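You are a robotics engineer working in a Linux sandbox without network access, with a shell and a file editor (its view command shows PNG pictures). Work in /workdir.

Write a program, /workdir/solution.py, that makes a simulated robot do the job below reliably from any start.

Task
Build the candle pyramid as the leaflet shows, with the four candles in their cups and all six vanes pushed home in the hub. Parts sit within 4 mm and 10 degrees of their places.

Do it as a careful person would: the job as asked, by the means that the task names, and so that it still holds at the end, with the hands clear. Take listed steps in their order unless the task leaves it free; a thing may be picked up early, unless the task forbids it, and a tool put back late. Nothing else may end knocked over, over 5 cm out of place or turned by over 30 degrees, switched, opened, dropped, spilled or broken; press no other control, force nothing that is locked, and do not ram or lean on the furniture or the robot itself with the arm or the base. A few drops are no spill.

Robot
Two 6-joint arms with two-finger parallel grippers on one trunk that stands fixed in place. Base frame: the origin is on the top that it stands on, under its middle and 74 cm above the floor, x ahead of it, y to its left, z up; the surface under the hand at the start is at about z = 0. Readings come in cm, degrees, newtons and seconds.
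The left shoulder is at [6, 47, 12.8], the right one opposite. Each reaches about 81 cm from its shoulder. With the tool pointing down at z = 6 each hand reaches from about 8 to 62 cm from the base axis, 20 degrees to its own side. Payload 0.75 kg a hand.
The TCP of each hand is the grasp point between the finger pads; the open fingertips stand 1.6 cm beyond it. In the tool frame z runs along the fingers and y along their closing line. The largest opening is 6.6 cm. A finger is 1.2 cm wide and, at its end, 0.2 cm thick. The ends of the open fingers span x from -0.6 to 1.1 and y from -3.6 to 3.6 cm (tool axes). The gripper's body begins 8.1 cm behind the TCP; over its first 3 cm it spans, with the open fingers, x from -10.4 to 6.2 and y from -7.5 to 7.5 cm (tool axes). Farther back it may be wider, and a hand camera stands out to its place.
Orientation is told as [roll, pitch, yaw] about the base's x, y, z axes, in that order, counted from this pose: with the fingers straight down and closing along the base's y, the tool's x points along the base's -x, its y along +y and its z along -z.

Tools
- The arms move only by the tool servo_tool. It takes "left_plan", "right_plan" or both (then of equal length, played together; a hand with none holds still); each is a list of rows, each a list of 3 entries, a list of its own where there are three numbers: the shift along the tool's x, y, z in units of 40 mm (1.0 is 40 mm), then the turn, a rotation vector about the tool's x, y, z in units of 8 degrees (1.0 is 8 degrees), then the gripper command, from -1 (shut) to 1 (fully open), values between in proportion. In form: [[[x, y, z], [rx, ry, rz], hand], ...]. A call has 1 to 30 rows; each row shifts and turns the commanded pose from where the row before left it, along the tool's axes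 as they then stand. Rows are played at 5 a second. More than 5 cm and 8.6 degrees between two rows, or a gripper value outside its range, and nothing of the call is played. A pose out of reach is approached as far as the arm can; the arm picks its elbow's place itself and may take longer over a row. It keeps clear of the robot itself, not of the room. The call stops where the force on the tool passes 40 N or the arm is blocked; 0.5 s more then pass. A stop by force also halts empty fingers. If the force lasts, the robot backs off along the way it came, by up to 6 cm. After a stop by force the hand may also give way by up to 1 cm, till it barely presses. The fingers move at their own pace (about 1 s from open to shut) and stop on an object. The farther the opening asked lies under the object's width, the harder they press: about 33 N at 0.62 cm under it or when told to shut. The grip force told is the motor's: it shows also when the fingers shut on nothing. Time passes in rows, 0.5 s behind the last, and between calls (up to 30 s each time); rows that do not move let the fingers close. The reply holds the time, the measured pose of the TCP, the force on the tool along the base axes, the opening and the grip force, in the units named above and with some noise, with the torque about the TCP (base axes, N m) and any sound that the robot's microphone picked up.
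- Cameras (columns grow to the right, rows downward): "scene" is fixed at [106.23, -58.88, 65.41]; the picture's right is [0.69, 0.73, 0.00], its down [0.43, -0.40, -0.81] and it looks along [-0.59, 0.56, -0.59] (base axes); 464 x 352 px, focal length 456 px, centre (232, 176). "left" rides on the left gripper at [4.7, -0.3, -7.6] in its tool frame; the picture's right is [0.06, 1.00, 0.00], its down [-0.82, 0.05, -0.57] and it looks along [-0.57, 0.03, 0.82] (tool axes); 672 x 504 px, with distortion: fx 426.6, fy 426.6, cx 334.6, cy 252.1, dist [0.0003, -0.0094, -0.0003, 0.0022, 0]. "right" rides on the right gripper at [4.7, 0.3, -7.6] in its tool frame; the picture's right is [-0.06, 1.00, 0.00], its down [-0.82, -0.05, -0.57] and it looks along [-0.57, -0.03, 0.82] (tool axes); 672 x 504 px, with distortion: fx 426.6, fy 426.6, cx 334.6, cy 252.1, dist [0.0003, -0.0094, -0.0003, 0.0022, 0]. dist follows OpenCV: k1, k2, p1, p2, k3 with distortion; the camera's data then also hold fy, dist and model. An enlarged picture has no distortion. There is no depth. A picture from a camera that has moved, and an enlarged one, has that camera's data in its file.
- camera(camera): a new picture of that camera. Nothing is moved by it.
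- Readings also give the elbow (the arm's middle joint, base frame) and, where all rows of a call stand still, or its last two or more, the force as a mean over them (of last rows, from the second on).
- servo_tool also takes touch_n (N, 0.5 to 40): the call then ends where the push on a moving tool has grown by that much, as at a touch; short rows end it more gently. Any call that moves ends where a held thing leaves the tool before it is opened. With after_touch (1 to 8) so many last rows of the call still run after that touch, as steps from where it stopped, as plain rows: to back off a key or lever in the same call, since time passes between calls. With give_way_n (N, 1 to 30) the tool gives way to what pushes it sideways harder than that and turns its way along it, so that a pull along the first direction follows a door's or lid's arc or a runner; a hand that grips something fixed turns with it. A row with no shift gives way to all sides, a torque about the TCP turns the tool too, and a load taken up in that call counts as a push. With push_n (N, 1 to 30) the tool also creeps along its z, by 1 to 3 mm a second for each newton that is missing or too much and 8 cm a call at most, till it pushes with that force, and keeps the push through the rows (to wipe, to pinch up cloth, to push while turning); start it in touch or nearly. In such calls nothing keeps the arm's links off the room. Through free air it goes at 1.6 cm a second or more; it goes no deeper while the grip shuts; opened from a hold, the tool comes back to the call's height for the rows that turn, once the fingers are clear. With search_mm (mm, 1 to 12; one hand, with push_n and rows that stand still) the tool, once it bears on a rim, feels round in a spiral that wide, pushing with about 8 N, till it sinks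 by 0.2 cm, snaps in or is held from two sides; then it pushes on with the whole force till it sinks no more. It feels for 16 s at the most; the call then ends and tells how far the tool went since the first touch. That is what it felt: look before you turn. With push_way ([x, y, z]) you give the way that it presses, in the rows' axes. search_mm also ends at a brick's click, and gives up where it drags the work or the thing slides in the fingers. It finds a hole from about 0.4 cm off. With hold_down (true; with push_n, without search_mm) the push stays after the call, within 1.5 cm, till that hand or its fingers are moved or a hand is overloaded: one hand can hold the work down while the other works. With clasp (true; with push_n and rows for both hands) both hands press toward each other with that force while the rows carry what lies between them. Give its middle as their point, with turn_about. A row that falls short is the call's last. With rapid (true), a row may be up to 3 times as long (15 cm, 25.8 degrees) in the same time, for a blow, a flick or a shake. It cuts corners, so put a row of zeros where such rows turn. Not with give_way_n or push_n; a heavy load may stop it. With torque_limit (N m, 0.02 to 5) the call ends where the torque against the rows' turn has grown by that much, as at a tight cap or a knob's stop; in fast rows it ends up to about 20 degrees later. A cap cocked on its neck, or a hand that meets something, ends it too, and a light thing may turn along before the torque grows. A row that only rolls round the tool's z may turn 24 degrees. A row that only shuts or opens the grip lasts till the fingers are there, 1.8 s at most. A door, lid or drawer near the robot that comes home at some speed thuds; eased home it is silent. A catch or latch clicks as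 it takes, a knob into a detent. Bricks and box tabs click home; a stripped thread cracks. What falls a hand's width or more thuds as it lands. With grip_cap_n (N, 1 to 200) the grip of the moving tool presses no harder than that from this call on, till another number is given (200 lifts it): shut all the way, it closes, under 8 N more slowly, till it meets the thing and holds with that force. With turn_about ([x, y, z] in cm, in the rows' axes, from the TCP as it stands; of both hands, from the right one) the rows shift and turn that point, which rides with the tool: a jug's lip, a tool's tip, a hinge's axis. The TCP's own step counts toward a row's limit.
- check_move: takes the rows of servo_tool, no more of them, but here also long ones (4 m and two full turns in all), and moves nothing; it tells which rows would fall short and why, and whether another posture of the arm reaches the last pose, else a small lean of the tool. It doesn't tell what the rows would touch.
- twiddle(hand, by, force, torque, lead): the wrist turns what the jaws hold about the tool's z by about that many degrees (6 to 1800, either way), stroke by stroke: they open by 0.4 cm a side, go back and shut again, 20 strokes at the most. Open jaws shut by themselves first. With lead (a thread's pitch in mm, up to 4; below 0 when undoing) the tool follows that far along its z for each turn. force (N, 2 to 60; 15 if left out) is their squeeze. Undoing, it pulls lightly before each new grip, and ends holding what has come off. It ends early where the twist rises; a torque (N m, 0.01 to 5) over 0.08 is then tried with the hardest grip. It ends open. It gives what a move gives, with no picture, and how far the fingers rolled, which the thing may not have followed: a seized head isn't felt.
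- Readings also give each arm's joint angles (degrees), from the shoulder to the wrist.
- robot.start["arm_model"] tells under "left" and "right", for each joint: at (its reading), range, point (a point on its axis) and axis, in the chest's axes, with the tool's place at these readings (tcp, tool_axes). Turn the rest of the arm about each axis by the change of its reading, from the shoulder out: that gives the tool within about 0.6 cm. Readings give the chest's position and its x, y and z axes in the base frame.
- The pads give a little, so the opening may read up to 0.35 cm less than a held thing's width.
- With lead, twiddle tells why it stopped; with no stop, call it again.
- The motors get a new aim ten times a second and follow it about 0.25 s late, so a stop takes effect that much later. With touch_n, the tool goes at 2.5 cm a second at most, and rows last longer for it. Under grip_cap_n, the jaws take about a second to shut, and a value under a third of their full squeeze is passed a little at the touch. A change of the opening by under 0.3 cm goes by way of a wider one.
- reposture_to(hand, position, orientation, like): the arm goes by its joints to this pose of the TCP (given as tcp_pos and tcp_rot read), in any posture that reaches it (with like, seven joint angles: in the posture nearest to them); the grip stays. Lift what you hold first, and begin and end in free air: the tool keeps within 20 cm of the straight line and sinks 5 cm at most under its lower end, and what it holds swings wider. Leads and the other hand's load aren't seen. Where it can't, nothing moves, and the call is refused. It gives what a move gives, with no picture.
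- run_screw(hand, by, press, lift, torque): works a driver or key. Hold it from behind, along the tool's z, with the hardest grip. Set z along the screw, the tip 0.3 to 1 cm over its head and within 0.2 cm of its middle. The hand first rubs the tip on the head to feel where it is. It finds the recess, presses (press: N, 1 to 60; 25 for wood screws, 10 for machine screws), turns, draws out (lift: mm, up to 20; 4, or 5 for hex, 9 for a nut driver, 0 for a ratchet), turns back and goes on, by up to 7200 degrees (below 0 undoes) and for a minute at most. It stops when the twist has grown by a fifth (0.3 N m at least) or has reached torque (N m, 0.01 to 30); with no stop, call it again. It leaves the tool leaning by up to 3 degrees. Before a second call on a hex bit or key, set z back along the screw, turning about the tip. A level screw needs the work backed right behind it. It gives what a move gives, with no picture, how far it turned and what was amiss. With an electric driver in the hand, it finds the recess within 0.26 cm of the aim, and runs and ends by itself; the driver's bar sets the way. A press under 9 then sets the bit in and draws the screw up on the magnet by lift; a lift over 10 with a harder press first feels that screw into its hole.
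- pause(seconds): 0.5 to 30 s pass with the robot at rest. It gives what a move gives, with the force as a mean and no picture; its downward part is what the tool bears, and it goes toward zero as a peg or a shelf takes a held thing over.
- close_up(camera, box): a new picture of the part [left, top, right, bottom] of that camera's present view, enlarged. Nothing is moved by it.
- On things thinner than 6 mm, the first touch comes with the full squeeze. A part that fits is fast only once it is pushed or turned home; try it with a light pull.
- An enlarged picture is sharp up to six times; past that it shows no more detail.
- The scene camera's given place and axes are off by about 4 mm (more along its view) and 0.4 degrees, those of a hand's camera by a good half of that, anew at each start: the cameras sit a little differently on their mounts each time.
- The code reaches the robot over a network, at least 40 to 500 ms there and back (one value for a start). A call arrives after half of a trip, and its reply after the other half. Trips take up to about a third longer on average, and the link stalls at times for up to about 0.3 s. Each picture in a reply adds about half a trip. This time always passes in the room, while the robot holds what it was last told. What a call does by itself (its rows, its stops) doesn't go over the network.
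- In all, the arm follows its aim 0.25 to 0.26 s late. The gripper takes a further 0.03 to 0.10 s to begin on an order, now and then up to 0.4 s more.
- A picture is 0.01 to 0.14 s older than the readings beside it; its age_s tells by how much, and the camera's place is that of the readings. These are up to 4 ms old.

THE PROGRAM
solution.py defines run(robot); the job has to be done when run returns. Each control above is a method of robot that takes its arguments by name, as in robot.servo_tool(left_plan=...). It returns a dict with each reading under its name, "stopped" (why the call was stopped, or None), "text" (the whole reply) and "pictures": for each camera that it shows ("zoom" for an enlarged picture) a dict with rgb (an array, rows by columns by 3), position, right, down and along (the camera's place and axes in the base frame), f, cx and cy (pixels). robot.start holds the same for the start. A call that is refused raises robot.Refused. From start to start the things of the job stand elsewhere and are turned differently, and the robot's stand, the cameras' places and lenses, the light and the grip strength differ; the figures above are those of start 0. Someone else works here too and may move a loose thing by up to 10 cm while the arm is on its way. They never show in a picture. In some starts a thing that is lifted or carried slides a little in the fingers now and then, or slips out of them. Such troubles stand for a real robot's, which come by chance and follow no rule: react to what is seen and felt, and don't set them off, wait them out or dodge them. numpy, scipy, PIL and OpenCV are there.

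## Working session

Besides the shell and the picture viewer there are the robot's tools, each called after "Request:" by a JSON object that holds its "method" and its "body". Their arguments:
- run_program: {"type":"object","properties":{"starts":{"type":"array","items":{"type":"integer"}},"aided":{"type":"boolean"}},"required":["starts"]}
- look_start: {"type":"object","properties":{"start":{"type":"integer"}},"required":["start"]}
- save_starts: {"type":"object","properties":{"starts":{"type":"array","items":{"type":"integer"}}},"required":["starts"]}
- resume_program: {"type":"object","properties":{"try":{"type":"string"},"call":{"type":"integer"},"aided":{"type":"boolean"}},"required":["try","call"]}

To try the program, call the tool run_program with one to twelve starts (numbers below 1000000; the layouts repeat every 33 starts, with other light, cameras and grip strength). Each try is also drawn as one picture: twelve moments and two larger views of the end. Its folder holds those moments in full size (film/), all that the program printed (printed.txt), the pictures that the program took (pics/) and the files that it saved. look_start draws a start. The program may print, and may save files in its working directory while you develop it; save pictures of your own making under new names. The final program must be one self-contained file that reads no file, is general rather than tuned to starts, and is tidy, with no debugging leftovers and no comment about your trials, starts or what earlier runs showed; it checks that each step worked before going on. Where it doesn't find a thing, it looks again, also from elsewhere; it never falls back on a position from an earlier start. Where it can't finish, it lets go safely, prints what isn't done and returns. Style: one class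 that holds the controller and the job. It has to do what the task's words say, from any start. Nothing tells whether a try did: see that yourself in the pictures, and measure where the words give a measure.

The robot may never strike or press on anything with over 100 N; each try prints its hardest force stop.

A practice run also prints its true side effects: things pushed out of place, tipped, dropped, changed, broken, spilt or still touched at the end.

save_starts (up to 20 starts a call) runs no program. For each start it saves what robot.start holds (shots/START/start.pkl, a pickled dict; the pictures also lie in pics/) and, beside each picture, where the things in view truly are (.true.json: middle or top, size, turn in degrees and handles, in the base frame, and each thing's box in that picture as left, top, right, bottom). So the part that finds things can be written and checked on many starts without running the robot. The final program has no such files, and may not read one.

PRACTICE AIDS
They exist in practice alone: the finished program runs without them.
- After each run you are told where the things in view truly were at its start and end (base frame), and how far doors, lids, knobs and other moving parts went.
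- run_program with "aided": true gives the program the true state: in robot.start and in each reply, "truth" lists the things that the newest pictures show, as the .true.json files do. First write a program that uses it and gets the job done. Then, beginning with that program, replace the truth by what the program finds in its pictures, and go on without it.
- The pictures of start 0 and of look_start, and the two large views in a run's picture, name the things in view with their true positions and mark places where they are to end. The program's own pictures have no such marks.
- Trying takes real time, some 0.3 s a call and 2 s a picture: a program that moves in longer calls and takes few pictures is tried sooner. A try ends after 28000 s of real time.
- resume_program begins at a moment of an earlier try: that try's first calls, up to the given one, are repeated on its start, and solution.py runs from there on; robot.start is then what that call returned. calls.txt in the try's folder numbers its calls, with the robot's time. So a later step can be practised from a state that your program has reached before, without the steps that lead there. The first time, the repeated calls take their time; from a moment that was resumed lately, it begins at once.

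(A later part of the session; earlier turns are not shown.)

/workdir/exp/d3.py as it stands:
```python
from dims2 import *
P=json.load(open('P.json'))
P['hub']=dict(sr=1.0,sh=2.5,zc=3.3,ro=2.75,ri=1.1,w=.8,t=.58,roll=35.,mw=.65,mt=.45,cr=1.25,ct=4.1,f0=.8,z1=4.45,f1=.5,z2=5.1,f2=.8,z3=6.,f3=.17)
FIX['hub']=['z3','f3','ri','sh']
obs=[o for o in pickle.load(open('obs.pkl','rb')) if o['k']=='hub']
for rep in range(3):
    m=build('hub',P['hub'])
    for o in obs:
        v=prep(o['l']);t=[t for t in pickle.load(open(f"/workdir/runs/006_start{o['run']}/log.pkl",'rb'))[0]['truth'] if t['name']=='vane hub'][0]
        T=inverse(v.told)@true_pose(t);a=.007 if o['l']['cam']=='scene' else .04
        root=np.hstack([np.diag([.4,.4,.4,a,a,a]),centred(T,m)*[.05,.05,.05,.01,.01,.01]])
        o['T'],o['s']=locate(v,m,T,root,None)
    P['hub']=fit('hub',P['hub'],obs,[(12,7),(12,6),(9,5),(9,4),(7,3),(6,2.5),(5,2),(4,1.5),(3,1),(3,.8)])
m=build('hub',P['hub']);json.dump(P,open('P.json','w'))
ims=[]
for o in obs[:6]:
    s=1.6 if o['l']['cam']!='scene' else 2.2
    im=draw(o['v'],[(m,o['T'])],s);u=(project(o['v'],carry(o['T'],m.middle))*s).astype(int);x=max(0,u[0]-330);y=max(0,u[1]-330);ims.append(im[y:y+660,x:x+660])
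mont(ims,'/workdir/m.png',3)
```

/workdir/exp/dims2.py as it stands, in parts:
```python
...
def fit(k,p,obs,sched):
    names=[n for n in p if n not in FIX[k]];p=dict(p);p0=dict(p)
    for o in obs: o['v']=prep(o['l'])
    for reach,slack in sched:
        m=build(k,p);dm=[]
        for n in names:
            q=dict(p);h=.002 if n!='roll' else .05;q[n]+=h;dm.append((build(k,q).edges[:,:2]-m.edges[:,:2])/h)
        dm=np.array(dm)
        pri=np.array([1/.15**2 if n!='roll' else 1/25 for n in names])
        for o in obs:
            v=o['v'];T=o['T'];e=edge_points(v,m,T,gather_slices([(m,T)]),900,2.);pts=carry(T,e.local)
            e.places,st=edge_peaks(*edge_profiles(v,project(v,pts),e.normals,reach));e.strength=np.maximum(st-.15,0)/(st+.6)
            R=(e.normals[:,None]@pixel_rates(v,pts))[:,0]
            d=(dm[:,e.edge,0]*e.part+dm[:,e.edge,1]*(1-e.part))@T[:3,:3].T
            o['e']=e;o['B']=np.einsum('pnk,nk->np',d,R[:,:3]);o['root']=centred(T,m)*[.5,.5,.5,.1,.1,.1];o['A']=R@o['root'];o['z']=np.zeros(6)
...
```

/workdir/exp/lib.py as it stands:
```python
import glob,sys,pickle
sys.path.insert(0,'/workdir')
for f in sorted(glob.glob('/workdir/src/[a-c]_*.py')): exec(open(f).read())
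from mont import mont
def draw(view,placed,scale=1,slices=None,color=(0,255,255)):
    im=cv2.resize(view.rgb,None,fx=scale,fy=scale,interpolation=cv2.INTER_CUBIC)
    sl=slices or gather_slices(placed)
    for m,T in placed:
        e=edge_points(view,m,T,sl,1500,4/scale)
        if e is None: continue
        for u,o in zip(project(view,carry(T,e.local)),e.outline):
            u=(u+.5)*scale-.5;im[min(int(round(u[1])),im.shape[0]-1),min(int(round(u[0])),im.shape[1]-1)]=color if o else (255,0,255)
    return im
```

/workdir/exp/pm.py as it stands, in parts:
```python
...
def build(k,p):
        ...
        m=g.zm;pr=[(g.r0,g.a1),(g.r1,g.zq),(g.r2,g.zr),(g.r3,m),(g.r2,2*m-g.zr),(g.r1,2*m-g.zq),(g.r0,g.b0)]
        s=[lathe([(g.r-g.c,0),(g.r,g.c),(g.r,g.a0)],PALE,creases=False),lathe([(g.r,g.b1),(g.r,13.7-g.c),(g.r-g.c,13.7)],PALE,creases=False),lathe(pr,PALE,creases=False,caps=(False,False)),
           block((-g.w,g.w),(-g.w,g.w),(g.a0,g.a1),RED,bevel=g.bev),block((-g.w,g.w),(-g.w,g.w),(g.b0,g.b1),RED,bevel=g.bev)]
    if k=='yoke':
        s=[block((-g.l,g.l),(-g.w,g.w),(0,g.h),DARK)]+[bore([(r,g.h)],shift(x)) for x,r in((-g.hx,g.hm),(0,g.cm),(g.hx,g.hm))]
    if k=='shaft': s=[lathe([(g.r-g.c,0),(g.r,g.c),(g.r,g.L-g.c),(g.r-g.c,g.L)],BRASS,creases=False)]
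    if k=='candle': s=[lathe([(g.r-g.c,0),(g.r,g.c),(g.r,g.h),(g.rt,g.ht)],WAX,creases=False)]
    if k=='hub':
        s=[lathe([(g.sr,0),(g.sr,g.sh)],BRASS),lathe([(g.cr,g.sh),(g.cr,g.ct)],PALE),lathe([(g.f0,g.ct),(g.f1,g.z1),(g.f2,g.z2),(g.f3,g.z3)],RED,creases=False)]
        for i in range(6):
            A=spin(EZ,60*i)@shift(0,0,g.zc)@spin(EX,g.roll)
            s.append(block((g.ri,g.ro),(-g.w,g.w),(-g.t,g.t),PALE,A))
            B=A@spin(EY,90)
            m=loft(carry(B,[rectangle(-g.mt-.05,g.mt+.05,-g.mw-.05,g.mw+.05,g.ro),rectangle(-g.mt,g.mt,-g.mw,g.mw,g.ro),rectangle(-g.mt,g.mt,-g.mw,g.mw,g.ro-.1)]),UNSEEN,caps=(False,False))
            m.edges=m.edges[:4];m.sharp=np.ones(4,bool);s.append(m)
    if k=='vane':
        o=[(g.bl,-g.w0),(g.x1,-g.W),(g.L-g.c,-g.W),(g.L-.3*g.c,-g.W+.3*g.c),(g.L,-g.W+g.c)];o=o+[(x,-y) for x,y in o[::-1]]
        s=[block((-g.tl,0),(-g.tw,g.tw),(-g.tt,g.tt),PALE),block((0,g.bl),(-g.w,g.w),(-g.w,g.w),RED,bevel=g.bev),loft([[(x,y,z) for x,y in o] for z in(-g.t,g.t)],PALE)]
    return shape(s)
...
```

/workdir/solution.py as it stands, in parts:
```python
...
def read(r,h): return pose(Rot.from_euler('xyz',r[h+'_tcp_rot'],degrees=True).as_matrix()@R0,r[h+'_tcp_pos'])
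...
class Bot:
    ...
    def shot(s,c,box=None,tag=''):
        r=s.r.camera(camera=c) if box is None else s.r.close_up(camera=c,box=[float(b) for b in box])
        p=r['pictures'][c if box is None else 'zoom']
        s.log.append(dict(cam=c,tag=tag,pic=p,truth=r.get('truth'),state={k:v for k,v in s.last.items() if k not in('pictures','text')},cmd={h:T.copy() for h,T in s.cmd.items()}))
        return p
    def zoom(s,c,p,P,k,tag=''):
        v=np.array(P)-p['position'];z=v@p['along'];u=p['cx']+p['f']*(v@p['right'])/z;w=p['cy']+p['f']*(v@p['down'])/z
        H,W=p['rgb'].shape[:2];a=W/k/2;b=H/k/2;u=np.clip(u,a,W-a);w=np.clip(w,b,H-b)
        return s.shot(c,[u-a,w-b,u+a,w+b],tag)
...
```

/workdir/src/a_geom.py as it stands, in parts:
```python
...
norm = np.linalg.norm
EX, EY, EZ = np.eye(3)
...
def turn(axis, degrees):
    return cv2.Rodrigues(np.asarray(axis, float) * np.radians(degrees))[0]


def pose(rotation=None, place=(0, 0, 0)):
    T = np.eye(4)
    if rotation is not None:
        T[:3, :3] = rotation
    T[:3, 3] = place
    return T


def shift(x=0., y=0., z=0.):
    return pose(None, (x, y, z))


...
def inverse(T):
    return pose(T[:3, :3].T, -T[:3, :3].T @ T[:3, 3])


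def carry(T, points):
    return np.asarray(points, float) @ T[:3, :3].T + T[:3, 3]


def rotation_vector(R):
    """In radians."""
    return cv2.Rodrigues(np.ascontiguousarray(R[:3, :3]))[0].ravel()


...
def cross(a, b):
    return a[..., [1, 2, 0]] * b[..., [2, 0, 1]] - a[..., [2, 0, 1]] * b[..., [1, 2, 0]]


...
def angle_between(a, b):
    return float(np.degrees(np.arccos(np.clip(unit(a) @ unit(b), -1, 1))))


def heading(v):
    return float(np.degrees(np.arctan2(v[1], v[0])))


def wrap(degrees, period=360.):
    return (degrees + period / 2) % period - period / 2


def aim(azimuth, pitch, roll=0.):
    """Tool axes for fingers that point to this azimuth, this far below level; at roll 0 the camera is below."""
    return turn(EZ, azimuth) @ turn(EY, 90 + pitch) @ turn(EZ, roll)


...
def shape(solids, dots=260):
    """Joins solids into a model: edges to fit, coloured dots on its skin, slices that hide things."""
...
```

View /workdir/m.png

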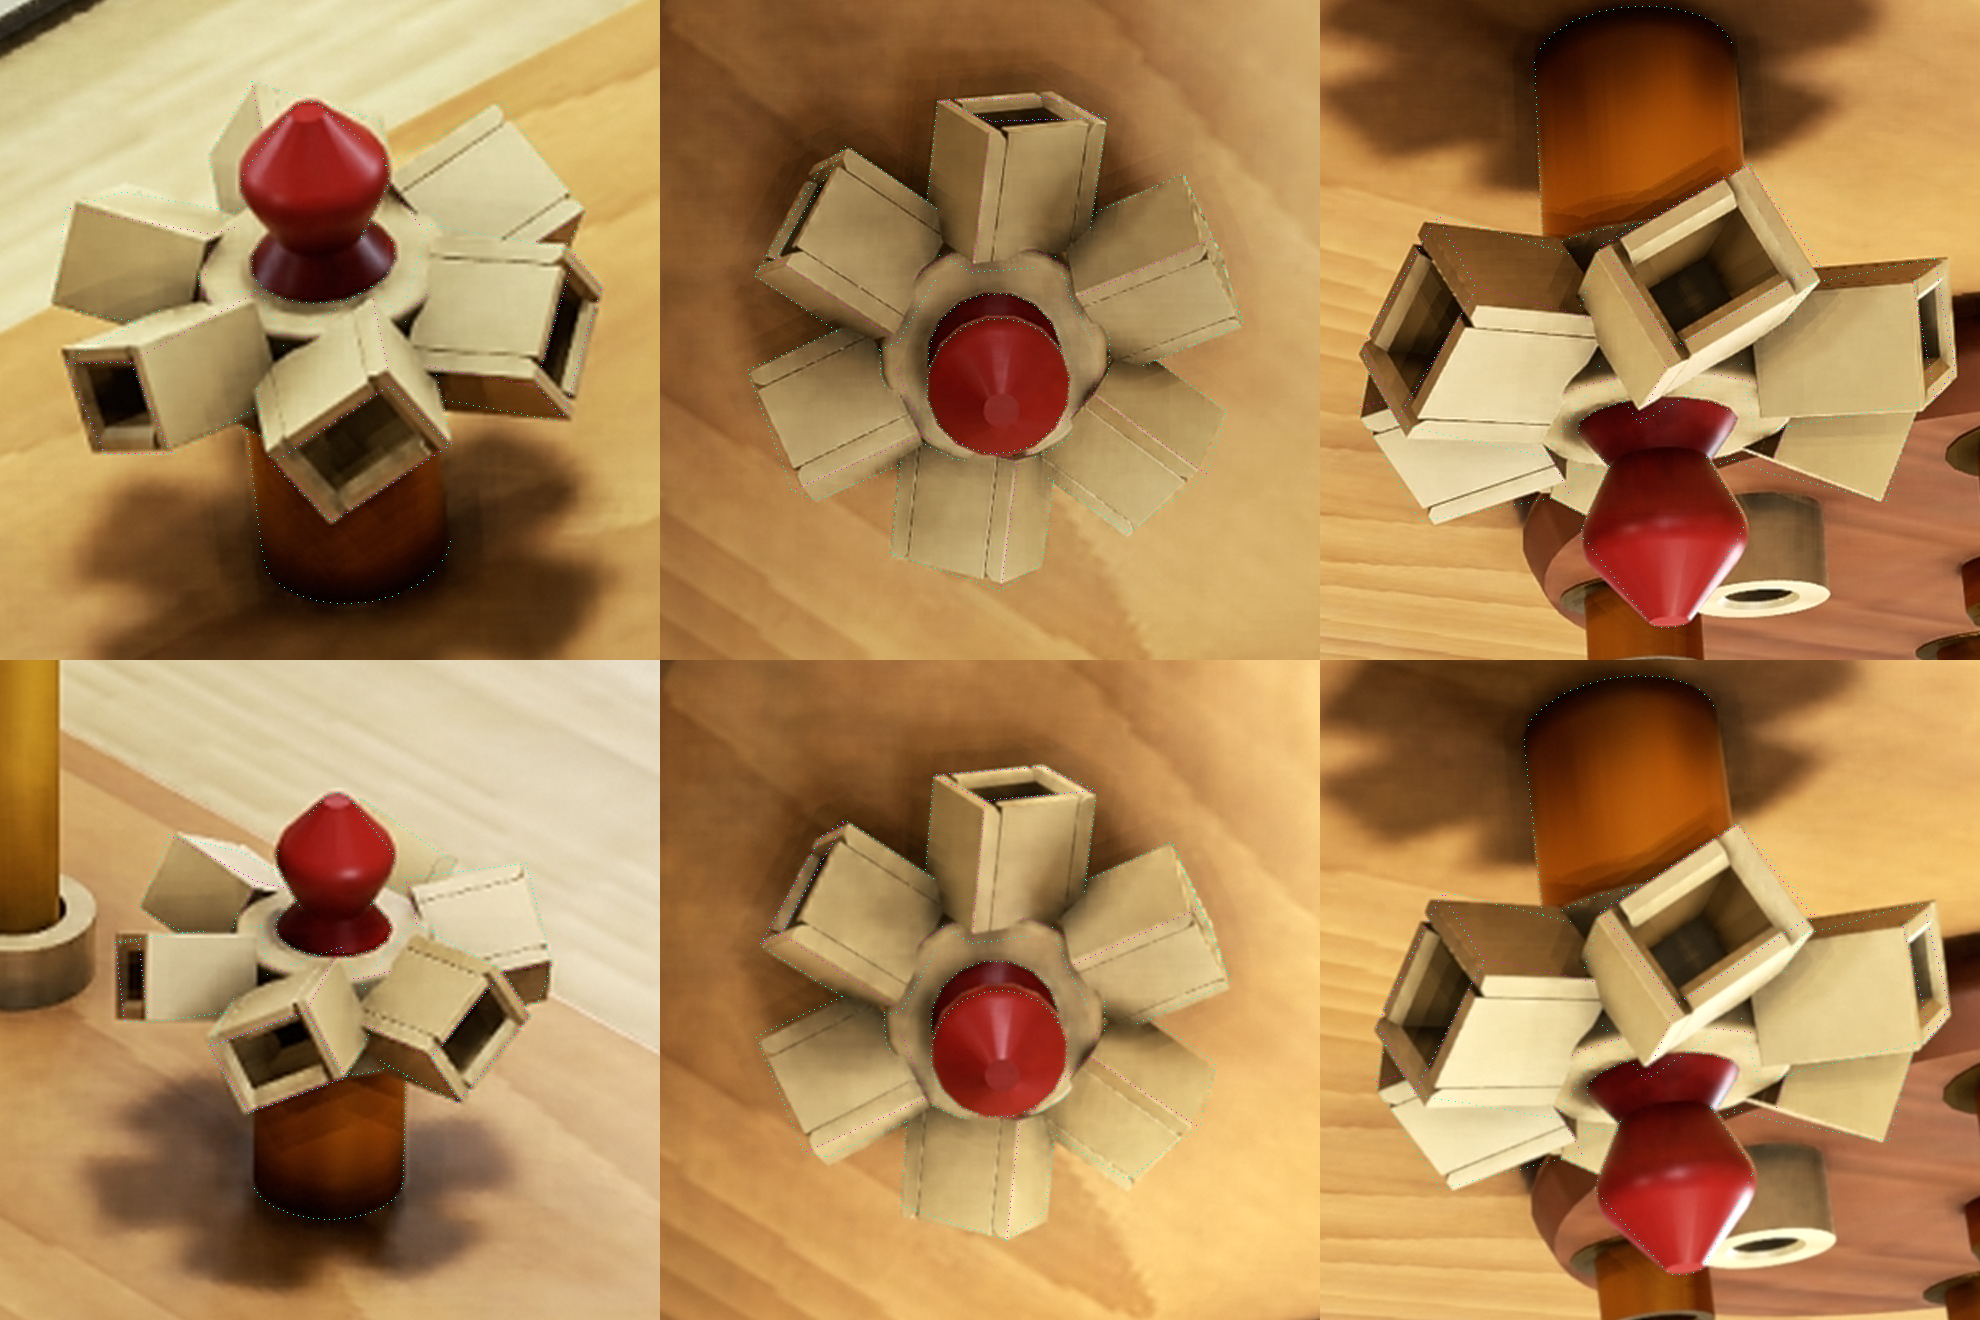

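```bash
cd /workdir/exp; sed -i 's|A=spin(EZ,60\*i)@shift(0,0,g.zc)@spin(EX,g.roll)|A=spin(EZ,60*i)@shift(g.ro,0,g.zc)@spin(EY,-g.pitch)@shift(-g.ro)@spin(EX,g.roll)|; s|s=\[lathe(\[(g.sr,0),(g.sr,g.sh)\],BRASS),lathe(\[(g.cr,g.sh),(g.cr,g.ct)\],PALE)|s=[lathe([(g.sr,0),(g.sr,g.sh)],BRASS),lathe([(g.cr,g.sh),(g.cr,g.cz),(g.cq,g.ct)],PALE)|' pm.py
sed -i "s/n!='roll'/n not in('roll','pitch')/g" dims2.py
sed -i "s/zc=3.3,ro=2.75,ri=1.1,w=.8,t=.58,roll=35.,mw=.65,mt=.45,cr=1.25,ct=4.1/zc=3.5,ro=2.75,ri=1.1,w=.8,t=.58,roll=30.,pitch=10.,mw=.55,mt=.35,cr=1.3,cz=3.7,cq=1.1,ct=4.0/" d3.py; python3 d3.py
```

```text
hub {'sr': 1.03, 'sh': 2.5, 'zc': 3.6, 'ro': 2.798, 'ri': 1.1, 'w': 0.78, 't': 0.581, 'roll': 30.075, 'pitch': 8.018, 'mw': 0.628, 'mt': 0.357, 'cr': 1.418, 'cz': 3.693, 'cq': 0.803, 'ct': 4.003, 'f0': 0.775, 'z1': 4.352, 'f1': 0.527, 'z2': 5.197, 'f2': 0.798, 'z3': 6.0, 'f3': 0.17}
   [0.31, 0.28, 0.32, 0.33, 0.25, 0.29, 0.36, 0.24, 0.28]
   scale true/model [np.float64(0.999), np.float64(1.007), np.float64(1.007)]
hub {'sr': 1.039, 'sh': 2.5, 'zc': 3.592, 'ro': 2.803, 'ri': 1.1, 'w': 0.781, 't': 0.582, 'roll': 30.075, 'pitch': 7.925, 'mw': 0.63, 'mt': 0.437, 'cr': 1.409, 'cz': 3.705, 'cq': 0.75, 'ct': 3.996, 'f0': 0.775, 'z1': 4.357, 'f1': 0.517, 'z2': 5.215, 'f2': 0.796, 'z3': 6.0, 'f3': 0.17}
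   [0.32, 0.31, 0.37, 0.34, 0.26, 0.31, 0.39, 0.25, 0.3]
   scale true/model [np.float64(0.999), np.float64(1.006), np.float64(1.006)]
hub {'sr': 1.038, 'sh': 2.5, 'zc': 3.593, 'ro': 2.804, 'ri': 1.1, 'w': 0.781, 't': 0.582, 'roll': 30.083, 'pitch': 7.967, 'mw': 0.629, 'mt': 0.436, 'cr': 1.419, 'cz': 3.674, 'cq': 0.721, 'ct': 3.998, 'f0': 0.775, 'z1': 4.345, 'f1': 0.518, 'z2': 5.226, 'f2': 0.795, 'z3': 6.0, 'f3': 0.17}
   [0.32, 0.3, 0.36, 0.34, 0.26, 0.31, 0.39, 0.24, 0.31]
   scale true/model [np.float64(0.999), np.float64(1.006), np.float64(1.006)]
```

View /workdir/m.png

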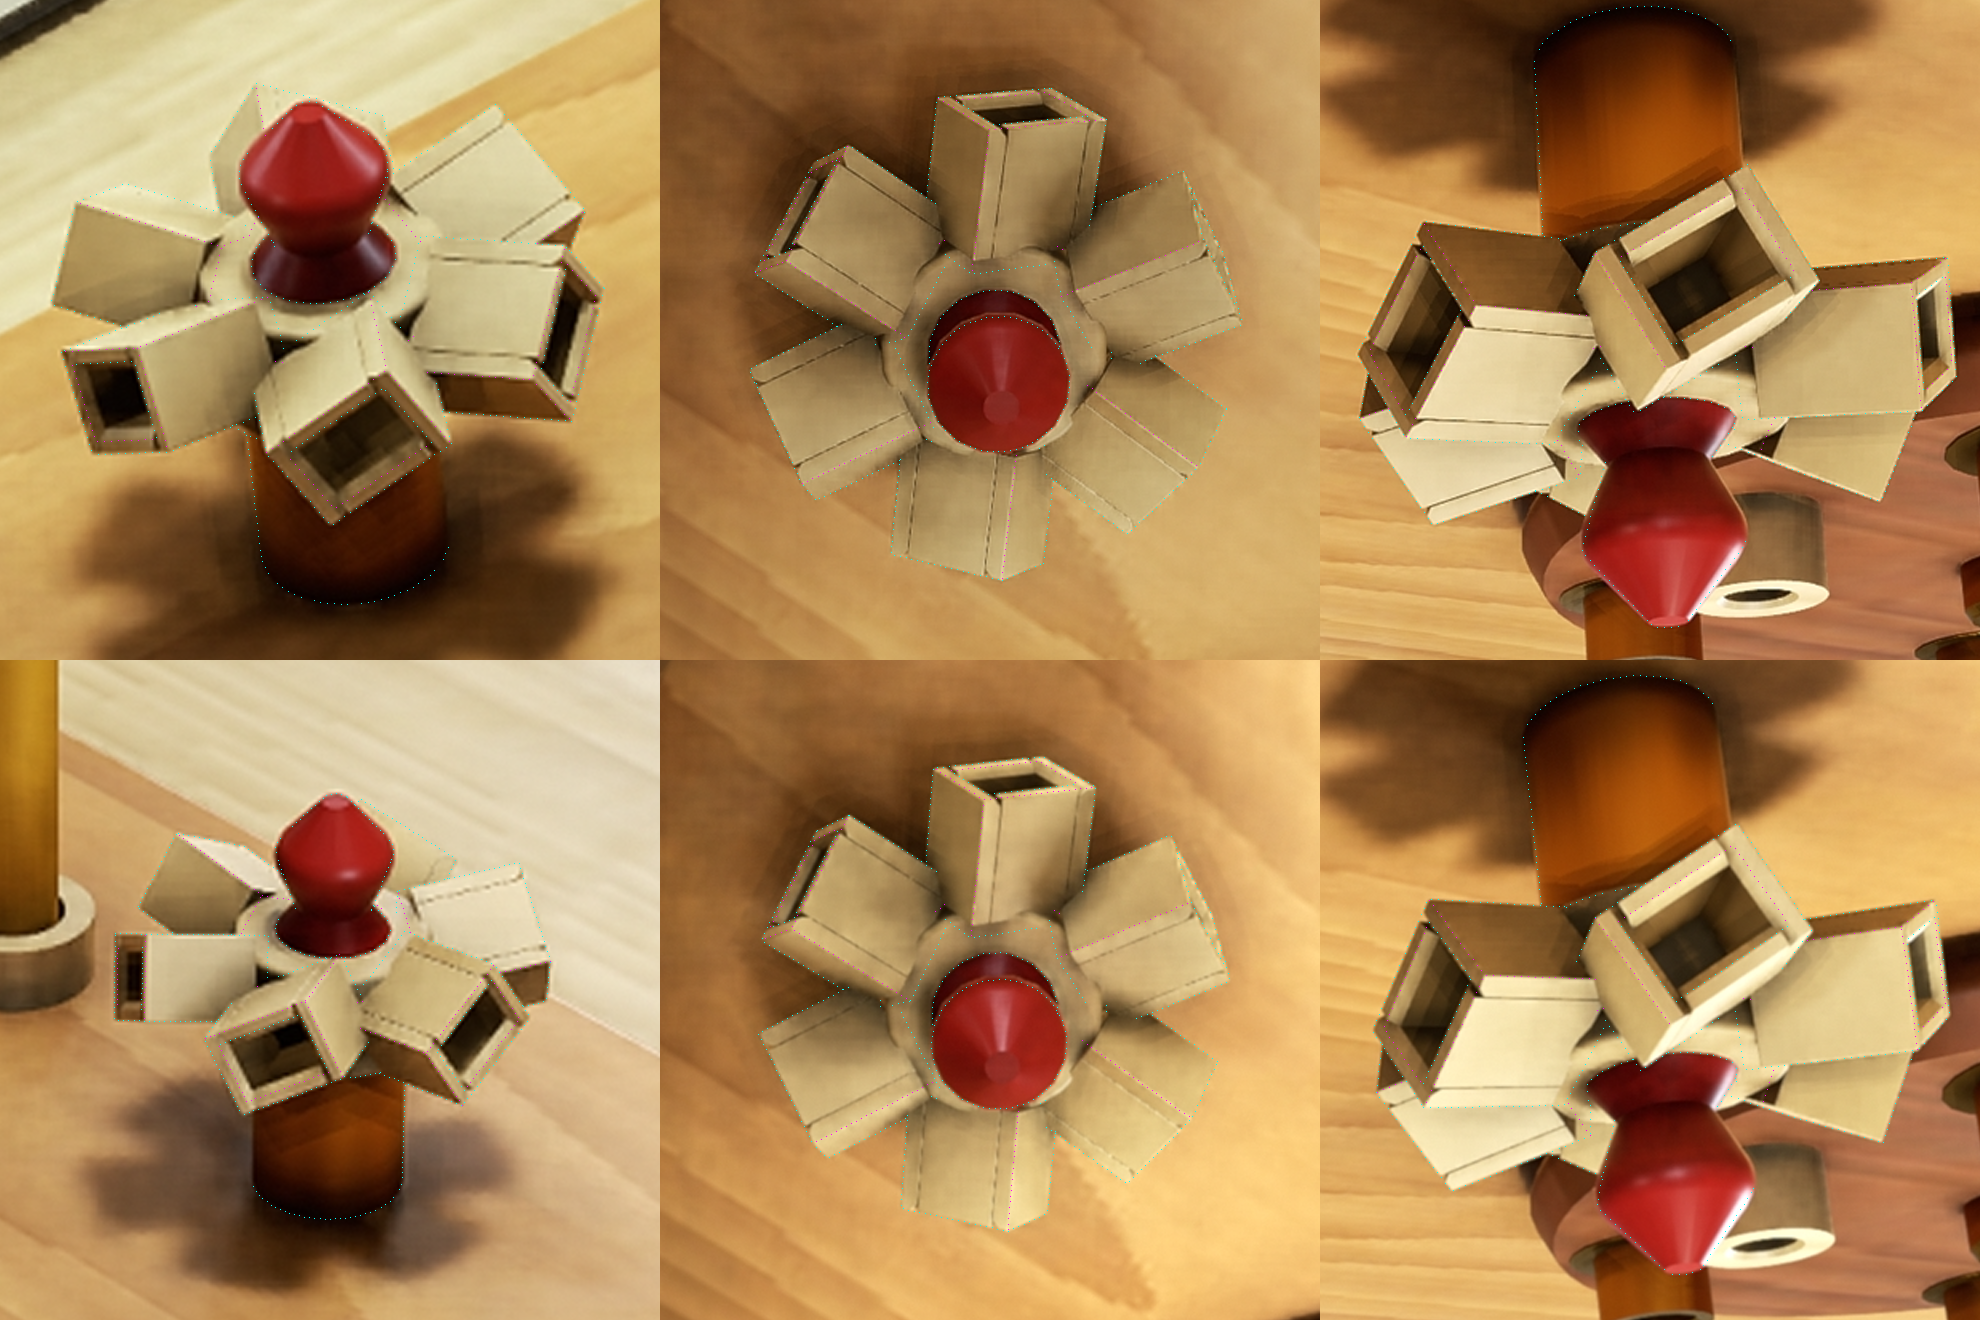

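```bash
cd /workdir
cat > src/a_kin.py <<'E'


# ---------------------------------------------------------------- the arm's joints

UPPER_ARM, ELBOW_OFFSET, FOREARM, HAND_LENGTH = 30., 5.955, 30., 19.97
JOINT_LOW = np.array([-175, -104, 2, -175, -105, -175.])
JOINT_HIGH = np.array([175, 70, 178, 175, 126, 175.])
JOINT_AXES = (2, 1, 1, 2, 1, 2)
JOINT_OFFSETS = np.array([(0, 0, 0), (0, 0, 0), (ELBOW_OFFSET, 0, UPPER_ARM), (0, 0, FOREARM), (0, 0, 0), (0, 0, 0)])


def joint_frames(shoulder, q):
    """The frame after each of the six joints, and the tool's."""
    frames, T = [], shift(*shoulder)
    for axis, offset, angle in zip(JOINT_AXES, JOINT_OFFSETS, q):
        T = T @ pose(turn(np.eye(3)[axis], angle), offset)
        frames.append(T)
    return frames + [T @ shift(z=HAND_LENGTH)]


def tool_pose(shoulder, q):
    return joint_frames(shoulder, q)[-1]


def joint_twists(frames):
    """The tool's twist for one radian of each joint, as columns."""
    axes = np.array([T[:3, axis] for T, axis in zip(frames, JOINT_AXES)])
    return np.concatenate([cross(np.array([T[:3, 3] for T in frames[:6]]), axes), axes], 1).T


def joint_angles(shoulder, T, like=None):
    """The joints for a tool pose, elbow up, with the wrist nearest to like or else bent down; None out of reach."""
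    wrist = T[:3, 3] - HAND_LENGTH * T[:3, 2] - shoulder
    upper, reach = np.hypot(UPPER_ARM, ELBOW_OFFSET), norm(wrist)
    if not 12 < reach < upper + FOREARM:
        return None
    bend = np.degrees(np.arccos((reach ** 2 - upper ** 2 - FOREARM ** 2) / (2 * upper * FOREARM)))
    raised = np.degrees(np.arccos((reach ** 2 + upper ** 2 - FOREARM ** 2) / (2 * upper * reach)))
    lean = np.degrees(np.arctan2(ELBOW_OFFSET, UPPER_ARM))
    waist, lift, elbow = heading(wrist), angle_between(wrist, EZ) - raised - lean, bend + lean
    R = (turn(EZ, waist) @ turn(EY, lift + elbow)).T @ T[:3, :3]
    roll, flex, twist = heading(R[:, 2]), angle_between(R[:, 2], EZ), heading((-R[2, 0], R[2, 1]))
    q = np.array([waist, lift, elbow, roll, flex, twist])
    flipped = np.array([waist, lift, elbow, wrap(roll + 180), -flex, wrap(twist + 180)])
    if like is None:
        return q
    for angles in (q, flipped):
        angles[[3, 5]] = like[[3, 5]] + wrap(angles[[3, 5]] - like[[3, 5]])
    return q if norm(q - like) <= norm(flipped - like) else flipped


def read_pose(reply, hand):
    roll, pitch, yaw = reply[hand + '_tcp_rot']
    return pose(turn(EZ, yaw) @ turn(EY, pitch) @ turn(EX, roll) @ np.diag([-1., 1, -1]), reply[hand + '_tcp_pos'])


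def read_joints(reply, hand):
    """The six joint angles, the left arm's counted the same way round as the right arm's."""
    mirror = -1 if hand == 'left' else 1
    return np.array(reply[hand + '_joint angles'], float)[[0, 1, 3, 4, 5, 6]] * [mirror, 1, 1, mirror, 1, mirror]
E
cat > exp/base2.py <<'E'
import pickle,time
def rpy(R):
    R=R@np.diag([-1.,1,-1]);return [float(np.degrees(np.arctan2(R[2,1],R[2,2]))),float(np.degrees(-np.arcsin(R[2,0]))),heading(R[:,0])]
SH={'left':np.array([6,47,12.8]),'right':np.array([6,-47,12.8])}
CAM={'left':np.array([4.7,-.3,-7.6]),'right':np.array([4.7,.3,-7.6])}
def look(P,az,pitch,dist,roll=0):
    R=aim(az,pitch,roll);d=R@np.array([-.4,0,.917])
    return pose(R,np.array(P)-d*dist-R@CAM['right'])
class Bot:
    def __init__(s,robot):
        s.r=robot;s.last=robot.start;s.cmd={h:read_pose(robot.start,h) for h in SH};s.g={'left':1,'right':1};s.log=[];s.moves=[]
        s.q={h:joint_angles(SH[h],s.cmd[h],read_joints(s.last,h)) for h in SH}
    def row(s,h,B):
        D=inverse(s.cmd[h])@B;s.cmd[h]=B.copy();s.q[h]=joint_angles(SH[h],B,s.q[h])
        return [(D[:3,3]/4).tolist(),(np.degrees(rotation_vector(D))/8).tolist(),s.g[h]]
    def play(s,h,qs,tag='',**k):
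        rows=[s.row(h,tool_pose(SH[h],q)) for q in qs]
        for i in range(0,len(rows),30):
            s.last=s.r.servo_tool(**{h+'_plan':rows[i:i+30]},**k)
            if s.last['stopped']: print('STOP',s.last['stopped'])
        s.moves.append(dict(h=h,qs=np.array(qs),tag=tag,state={k:v for k,v in s.last.items() if k not in('pictures','truth')}))
    def goq(s,h,q,tag=''):
        q0=s.q[h].copy();n=1
        while True:
            Ts=[tool_pose(SH[h],q0+(q-q0)*k/n) for k in range(n+1)]
            if all(norm((inverse(a)@b)[:3,3])<4 and np.degrees(norm(rotation_vector(inverse(a)@b)))<7.5 for a,b in zip(Ts,Ts[1:])) and np.abs(q-q0).max()/n<10: break
            n+=1
        s.play(h,[q0+(q-q0)*k/n for k in range(1,n+1)],tag)
    def go(s,h,T,tag=''):
        q=joint_angles(SH[h],T)
        if q is None or (q<JOINT_LOW+3).any() or (q>JOINT_HIGH-3).any(): print('unreachable',q);return False
        s.goq(h,q,tag);return True
    def rep(s,h,T):
        s.last=s.r.reposture_to(hand=h,position=T[:3,3].tolist(),orientation=rpy(T[:3,:3]));s.cmd[h]=T.copy();s.q[h]=joint_angles(SH[h],T,read_joints(s.last,h))
    def grip(s,h,g,**k):
        s.g[h]=g;s.last=s.r.servo_tool(**{h+'_plan':[[[0,0,0],[0,0,0],g]]},**k);return s.last
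    def err(s,h): return np.round(joint_angles(SH[h],read_pose(s.last,h),s.q[h])-s.q[h],2)
    def shot(s,c,box=None,tag=''):
        r=s.r.camera(camera=c) if box is None else s.r.close_up(camera=c,box=[float(b) for b in box])
        p=r['pictures'][c if box is None else 'zoom']
        s.log.append(dict(cam=c,tag=tag,pic=p,truth=r.get('truth'),move=len(s.moves),state={k:v for k,v in s.last.items() if k not in('pictures','text')},cmd={h:T.copy() for h,T in s.cmd.items()}))
        return p
    def zoom(s,c,p,P,k,tag=''):
        v=np.array(P)-p['position'];z=v@p['along'];u=p['cx']+p['f']*(v@p['right'])/z;w=p['cy']+p['f']*(v@p['down'])/z
        H,W=p['rgb'].shape[:2];a=W/k/2;b=H/k/2;u=np.clip(u,a,W-a);w=np.clip(w,b,H-b)
        return s.shot(c,[u-a,w-b,u+a,w+b],tag)
    def save(s): pickle.dump(s.log,open('log.pkl','wb'));pickle.dump(s.moves,open('moves.pkl','wb'))
E
cat > exp/e3.py <<'E'
def run(robot):
    b=Bot(robot);t0=time.time();rng=np.random.default_rng(1)
    T=robot.start['truth'];F=np.array([t['centre'] for t in T if 'foot' in t['name']][0])
    b.rep('left',pose(aim(-25,75),[38,32,28]));print(b.last['text'],b.err('left'))
    b.rep('right',pose(aim(25,75),[38,-32,28]));print(b.err('right'),b.last['t'])
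    p=b.shot('scene');b.zoom('scene',p,F,4.5,'foot')
    for h,s in(('right',1),('left',-1)):
        n=0
        while n<(22 if h=='right' else 8):
            X=look(F,s*rng.uniform(15,85),rng.uniform(35,100),rng.uniform(24,34),rng.choice([0,0,0,1,-1])*rng.uniform(60,170)+rng.uniform(-20,20))
            q=joint_angles(SH[h],X)
            if q is None or (q<JOINT_LOW+5).any() or (q>JOINT_HIGH-5).any() or q[2]<25 or q[4]<15 or abs(q[3])>100: continue
            ok=True
            for k in np.linspace(0,1,12):
                W=carry(tool_pose(SH[h],b.q[h]+(q-b.q[h])*k),[(0,0,2),(-10.4,0,-8),(6,7,-8),(6,-7,-8),(0,0,-20)])
                if W[:,2].min()<11 or ((W[:,0]<31)&(W[:,2]<25)&(abs(W[:,1])<28)).any(): ok=False
            if not ok: continue
            n+=1;b.goq(h,q,'pose');b.shot(h,tag='pose')
        if h=='right':
            X=look(F,42,52,26);U=X.copy();U[2,3]+=8;b.go(h,U);b.go(h,X);q0=b.q[h].copy();b.shot(h,tag='fine')
            d=np.array([.12,.15,.25,.5,.4,.5])
            for k in list(range(1,7))+list(range(5,-7,-1))+list(range(-5,4)):
                b.play(h,[q0-d*k],'sweep')
                if k%2==0:b.shot(h,tag='fine')
            for k in range(30):
                q=q0+d*rng.uniform(-8,8,6);b.play(h,[q]*int(rng.integers(1,5)),'rand')
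                if k%3==0:b.shot(h,tag='fine')
        b.go(h,pose(aim(25*s,75),[38,-32*s,28]))
    X=pose(aim(50,20),[47,-5,27]);b.go('right',X)
    for az,pi,roll,g in((-45,40,0,1),(-45,40,90,0),(-45,40,-90,-.5),(-45,40,165,-1),(-70,25,45,-.5)):
        b.go('right',pose(aim(50,20,roll),[47,-5,27]));b.grip('right',g);b.go('left',look(carry(X,[0,0,-4]),az,pi,26))
        b.shot('left',tag='finger');b.shot('right',tag='finger');b.zoom('scene',p,carry(X,[0,0,-5]),4,'finger')
    print(time.time()-t0,b.last['t'])
    b.save()
E
cat src/a_geom.py src/a_kin.py exp/base2.py exp/e3.py > solution.py; python3 - <<'E'
exec(open('/workdir/solution.py').read())
for i in range(4):
  d=pickle.load(open(f'/workdir/shots/{i}/start.pkl','rb'))
  for h in SH:
    p=d['pictures'][h];m=d['arm_model'][h];T=pose(np.array(m['tool_axes']).T,d[h+'_tcp_pos']);C=pose(np.array([p['right'],p['down'],p['along']]).T,p['position']);D=inverse(T)@C
    print(np.round(joint_angles(SH[h],read_pose(d,h))-read_joints(d,h),2),np.round(D[:3,3],3),np.round(np.degrees(rotation_vector(D)),2))
E
```

```text
[-0.    0.08 -0.04  0.07  0.   -0.08] [ 4.688 -0.327 -7.592] [-28.07 -26.44  83.66]
[ 0.02 -0.08  0.02 -0.08 -0.03  0.11] [ 4.666  0.295 -7.468] [-26.87 -28.51  90.23]
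[-0.04  0.06  0.01  0.07  0.01 -0.06] [ 4.762 -0.305 -7.587] [-28.04 -26.47  83.68]
[-0.   -0.03  0.08 -0.06 -0.1   0.09] [ 4.691  0.247 -7.472] [-26.8  -28.54  90.24]
[ 0.03 -0.02 -0.09 -0.02  0.03 -0.07] [ 4.802 -0.307 -7.558] [-28.01 -26.45  83.7 ]
[-0.02 -0.04  0.07 -0.04 -0.13  0.05] [ 4.685  0.276 -7.47 ] [-26.8  -28.55  90.27]
[ 0.03 -0.01  0.   -0.02 -0.09 -0.08] [ 4.763 -0.247 -7.567] [-28.11 -26.44  83.66]
[-0.02 -0.03  0.09  0.05 -0.04  0.09] [ 4.722  0.243 -7.486] [-26.93 -28.51  90.24]
```

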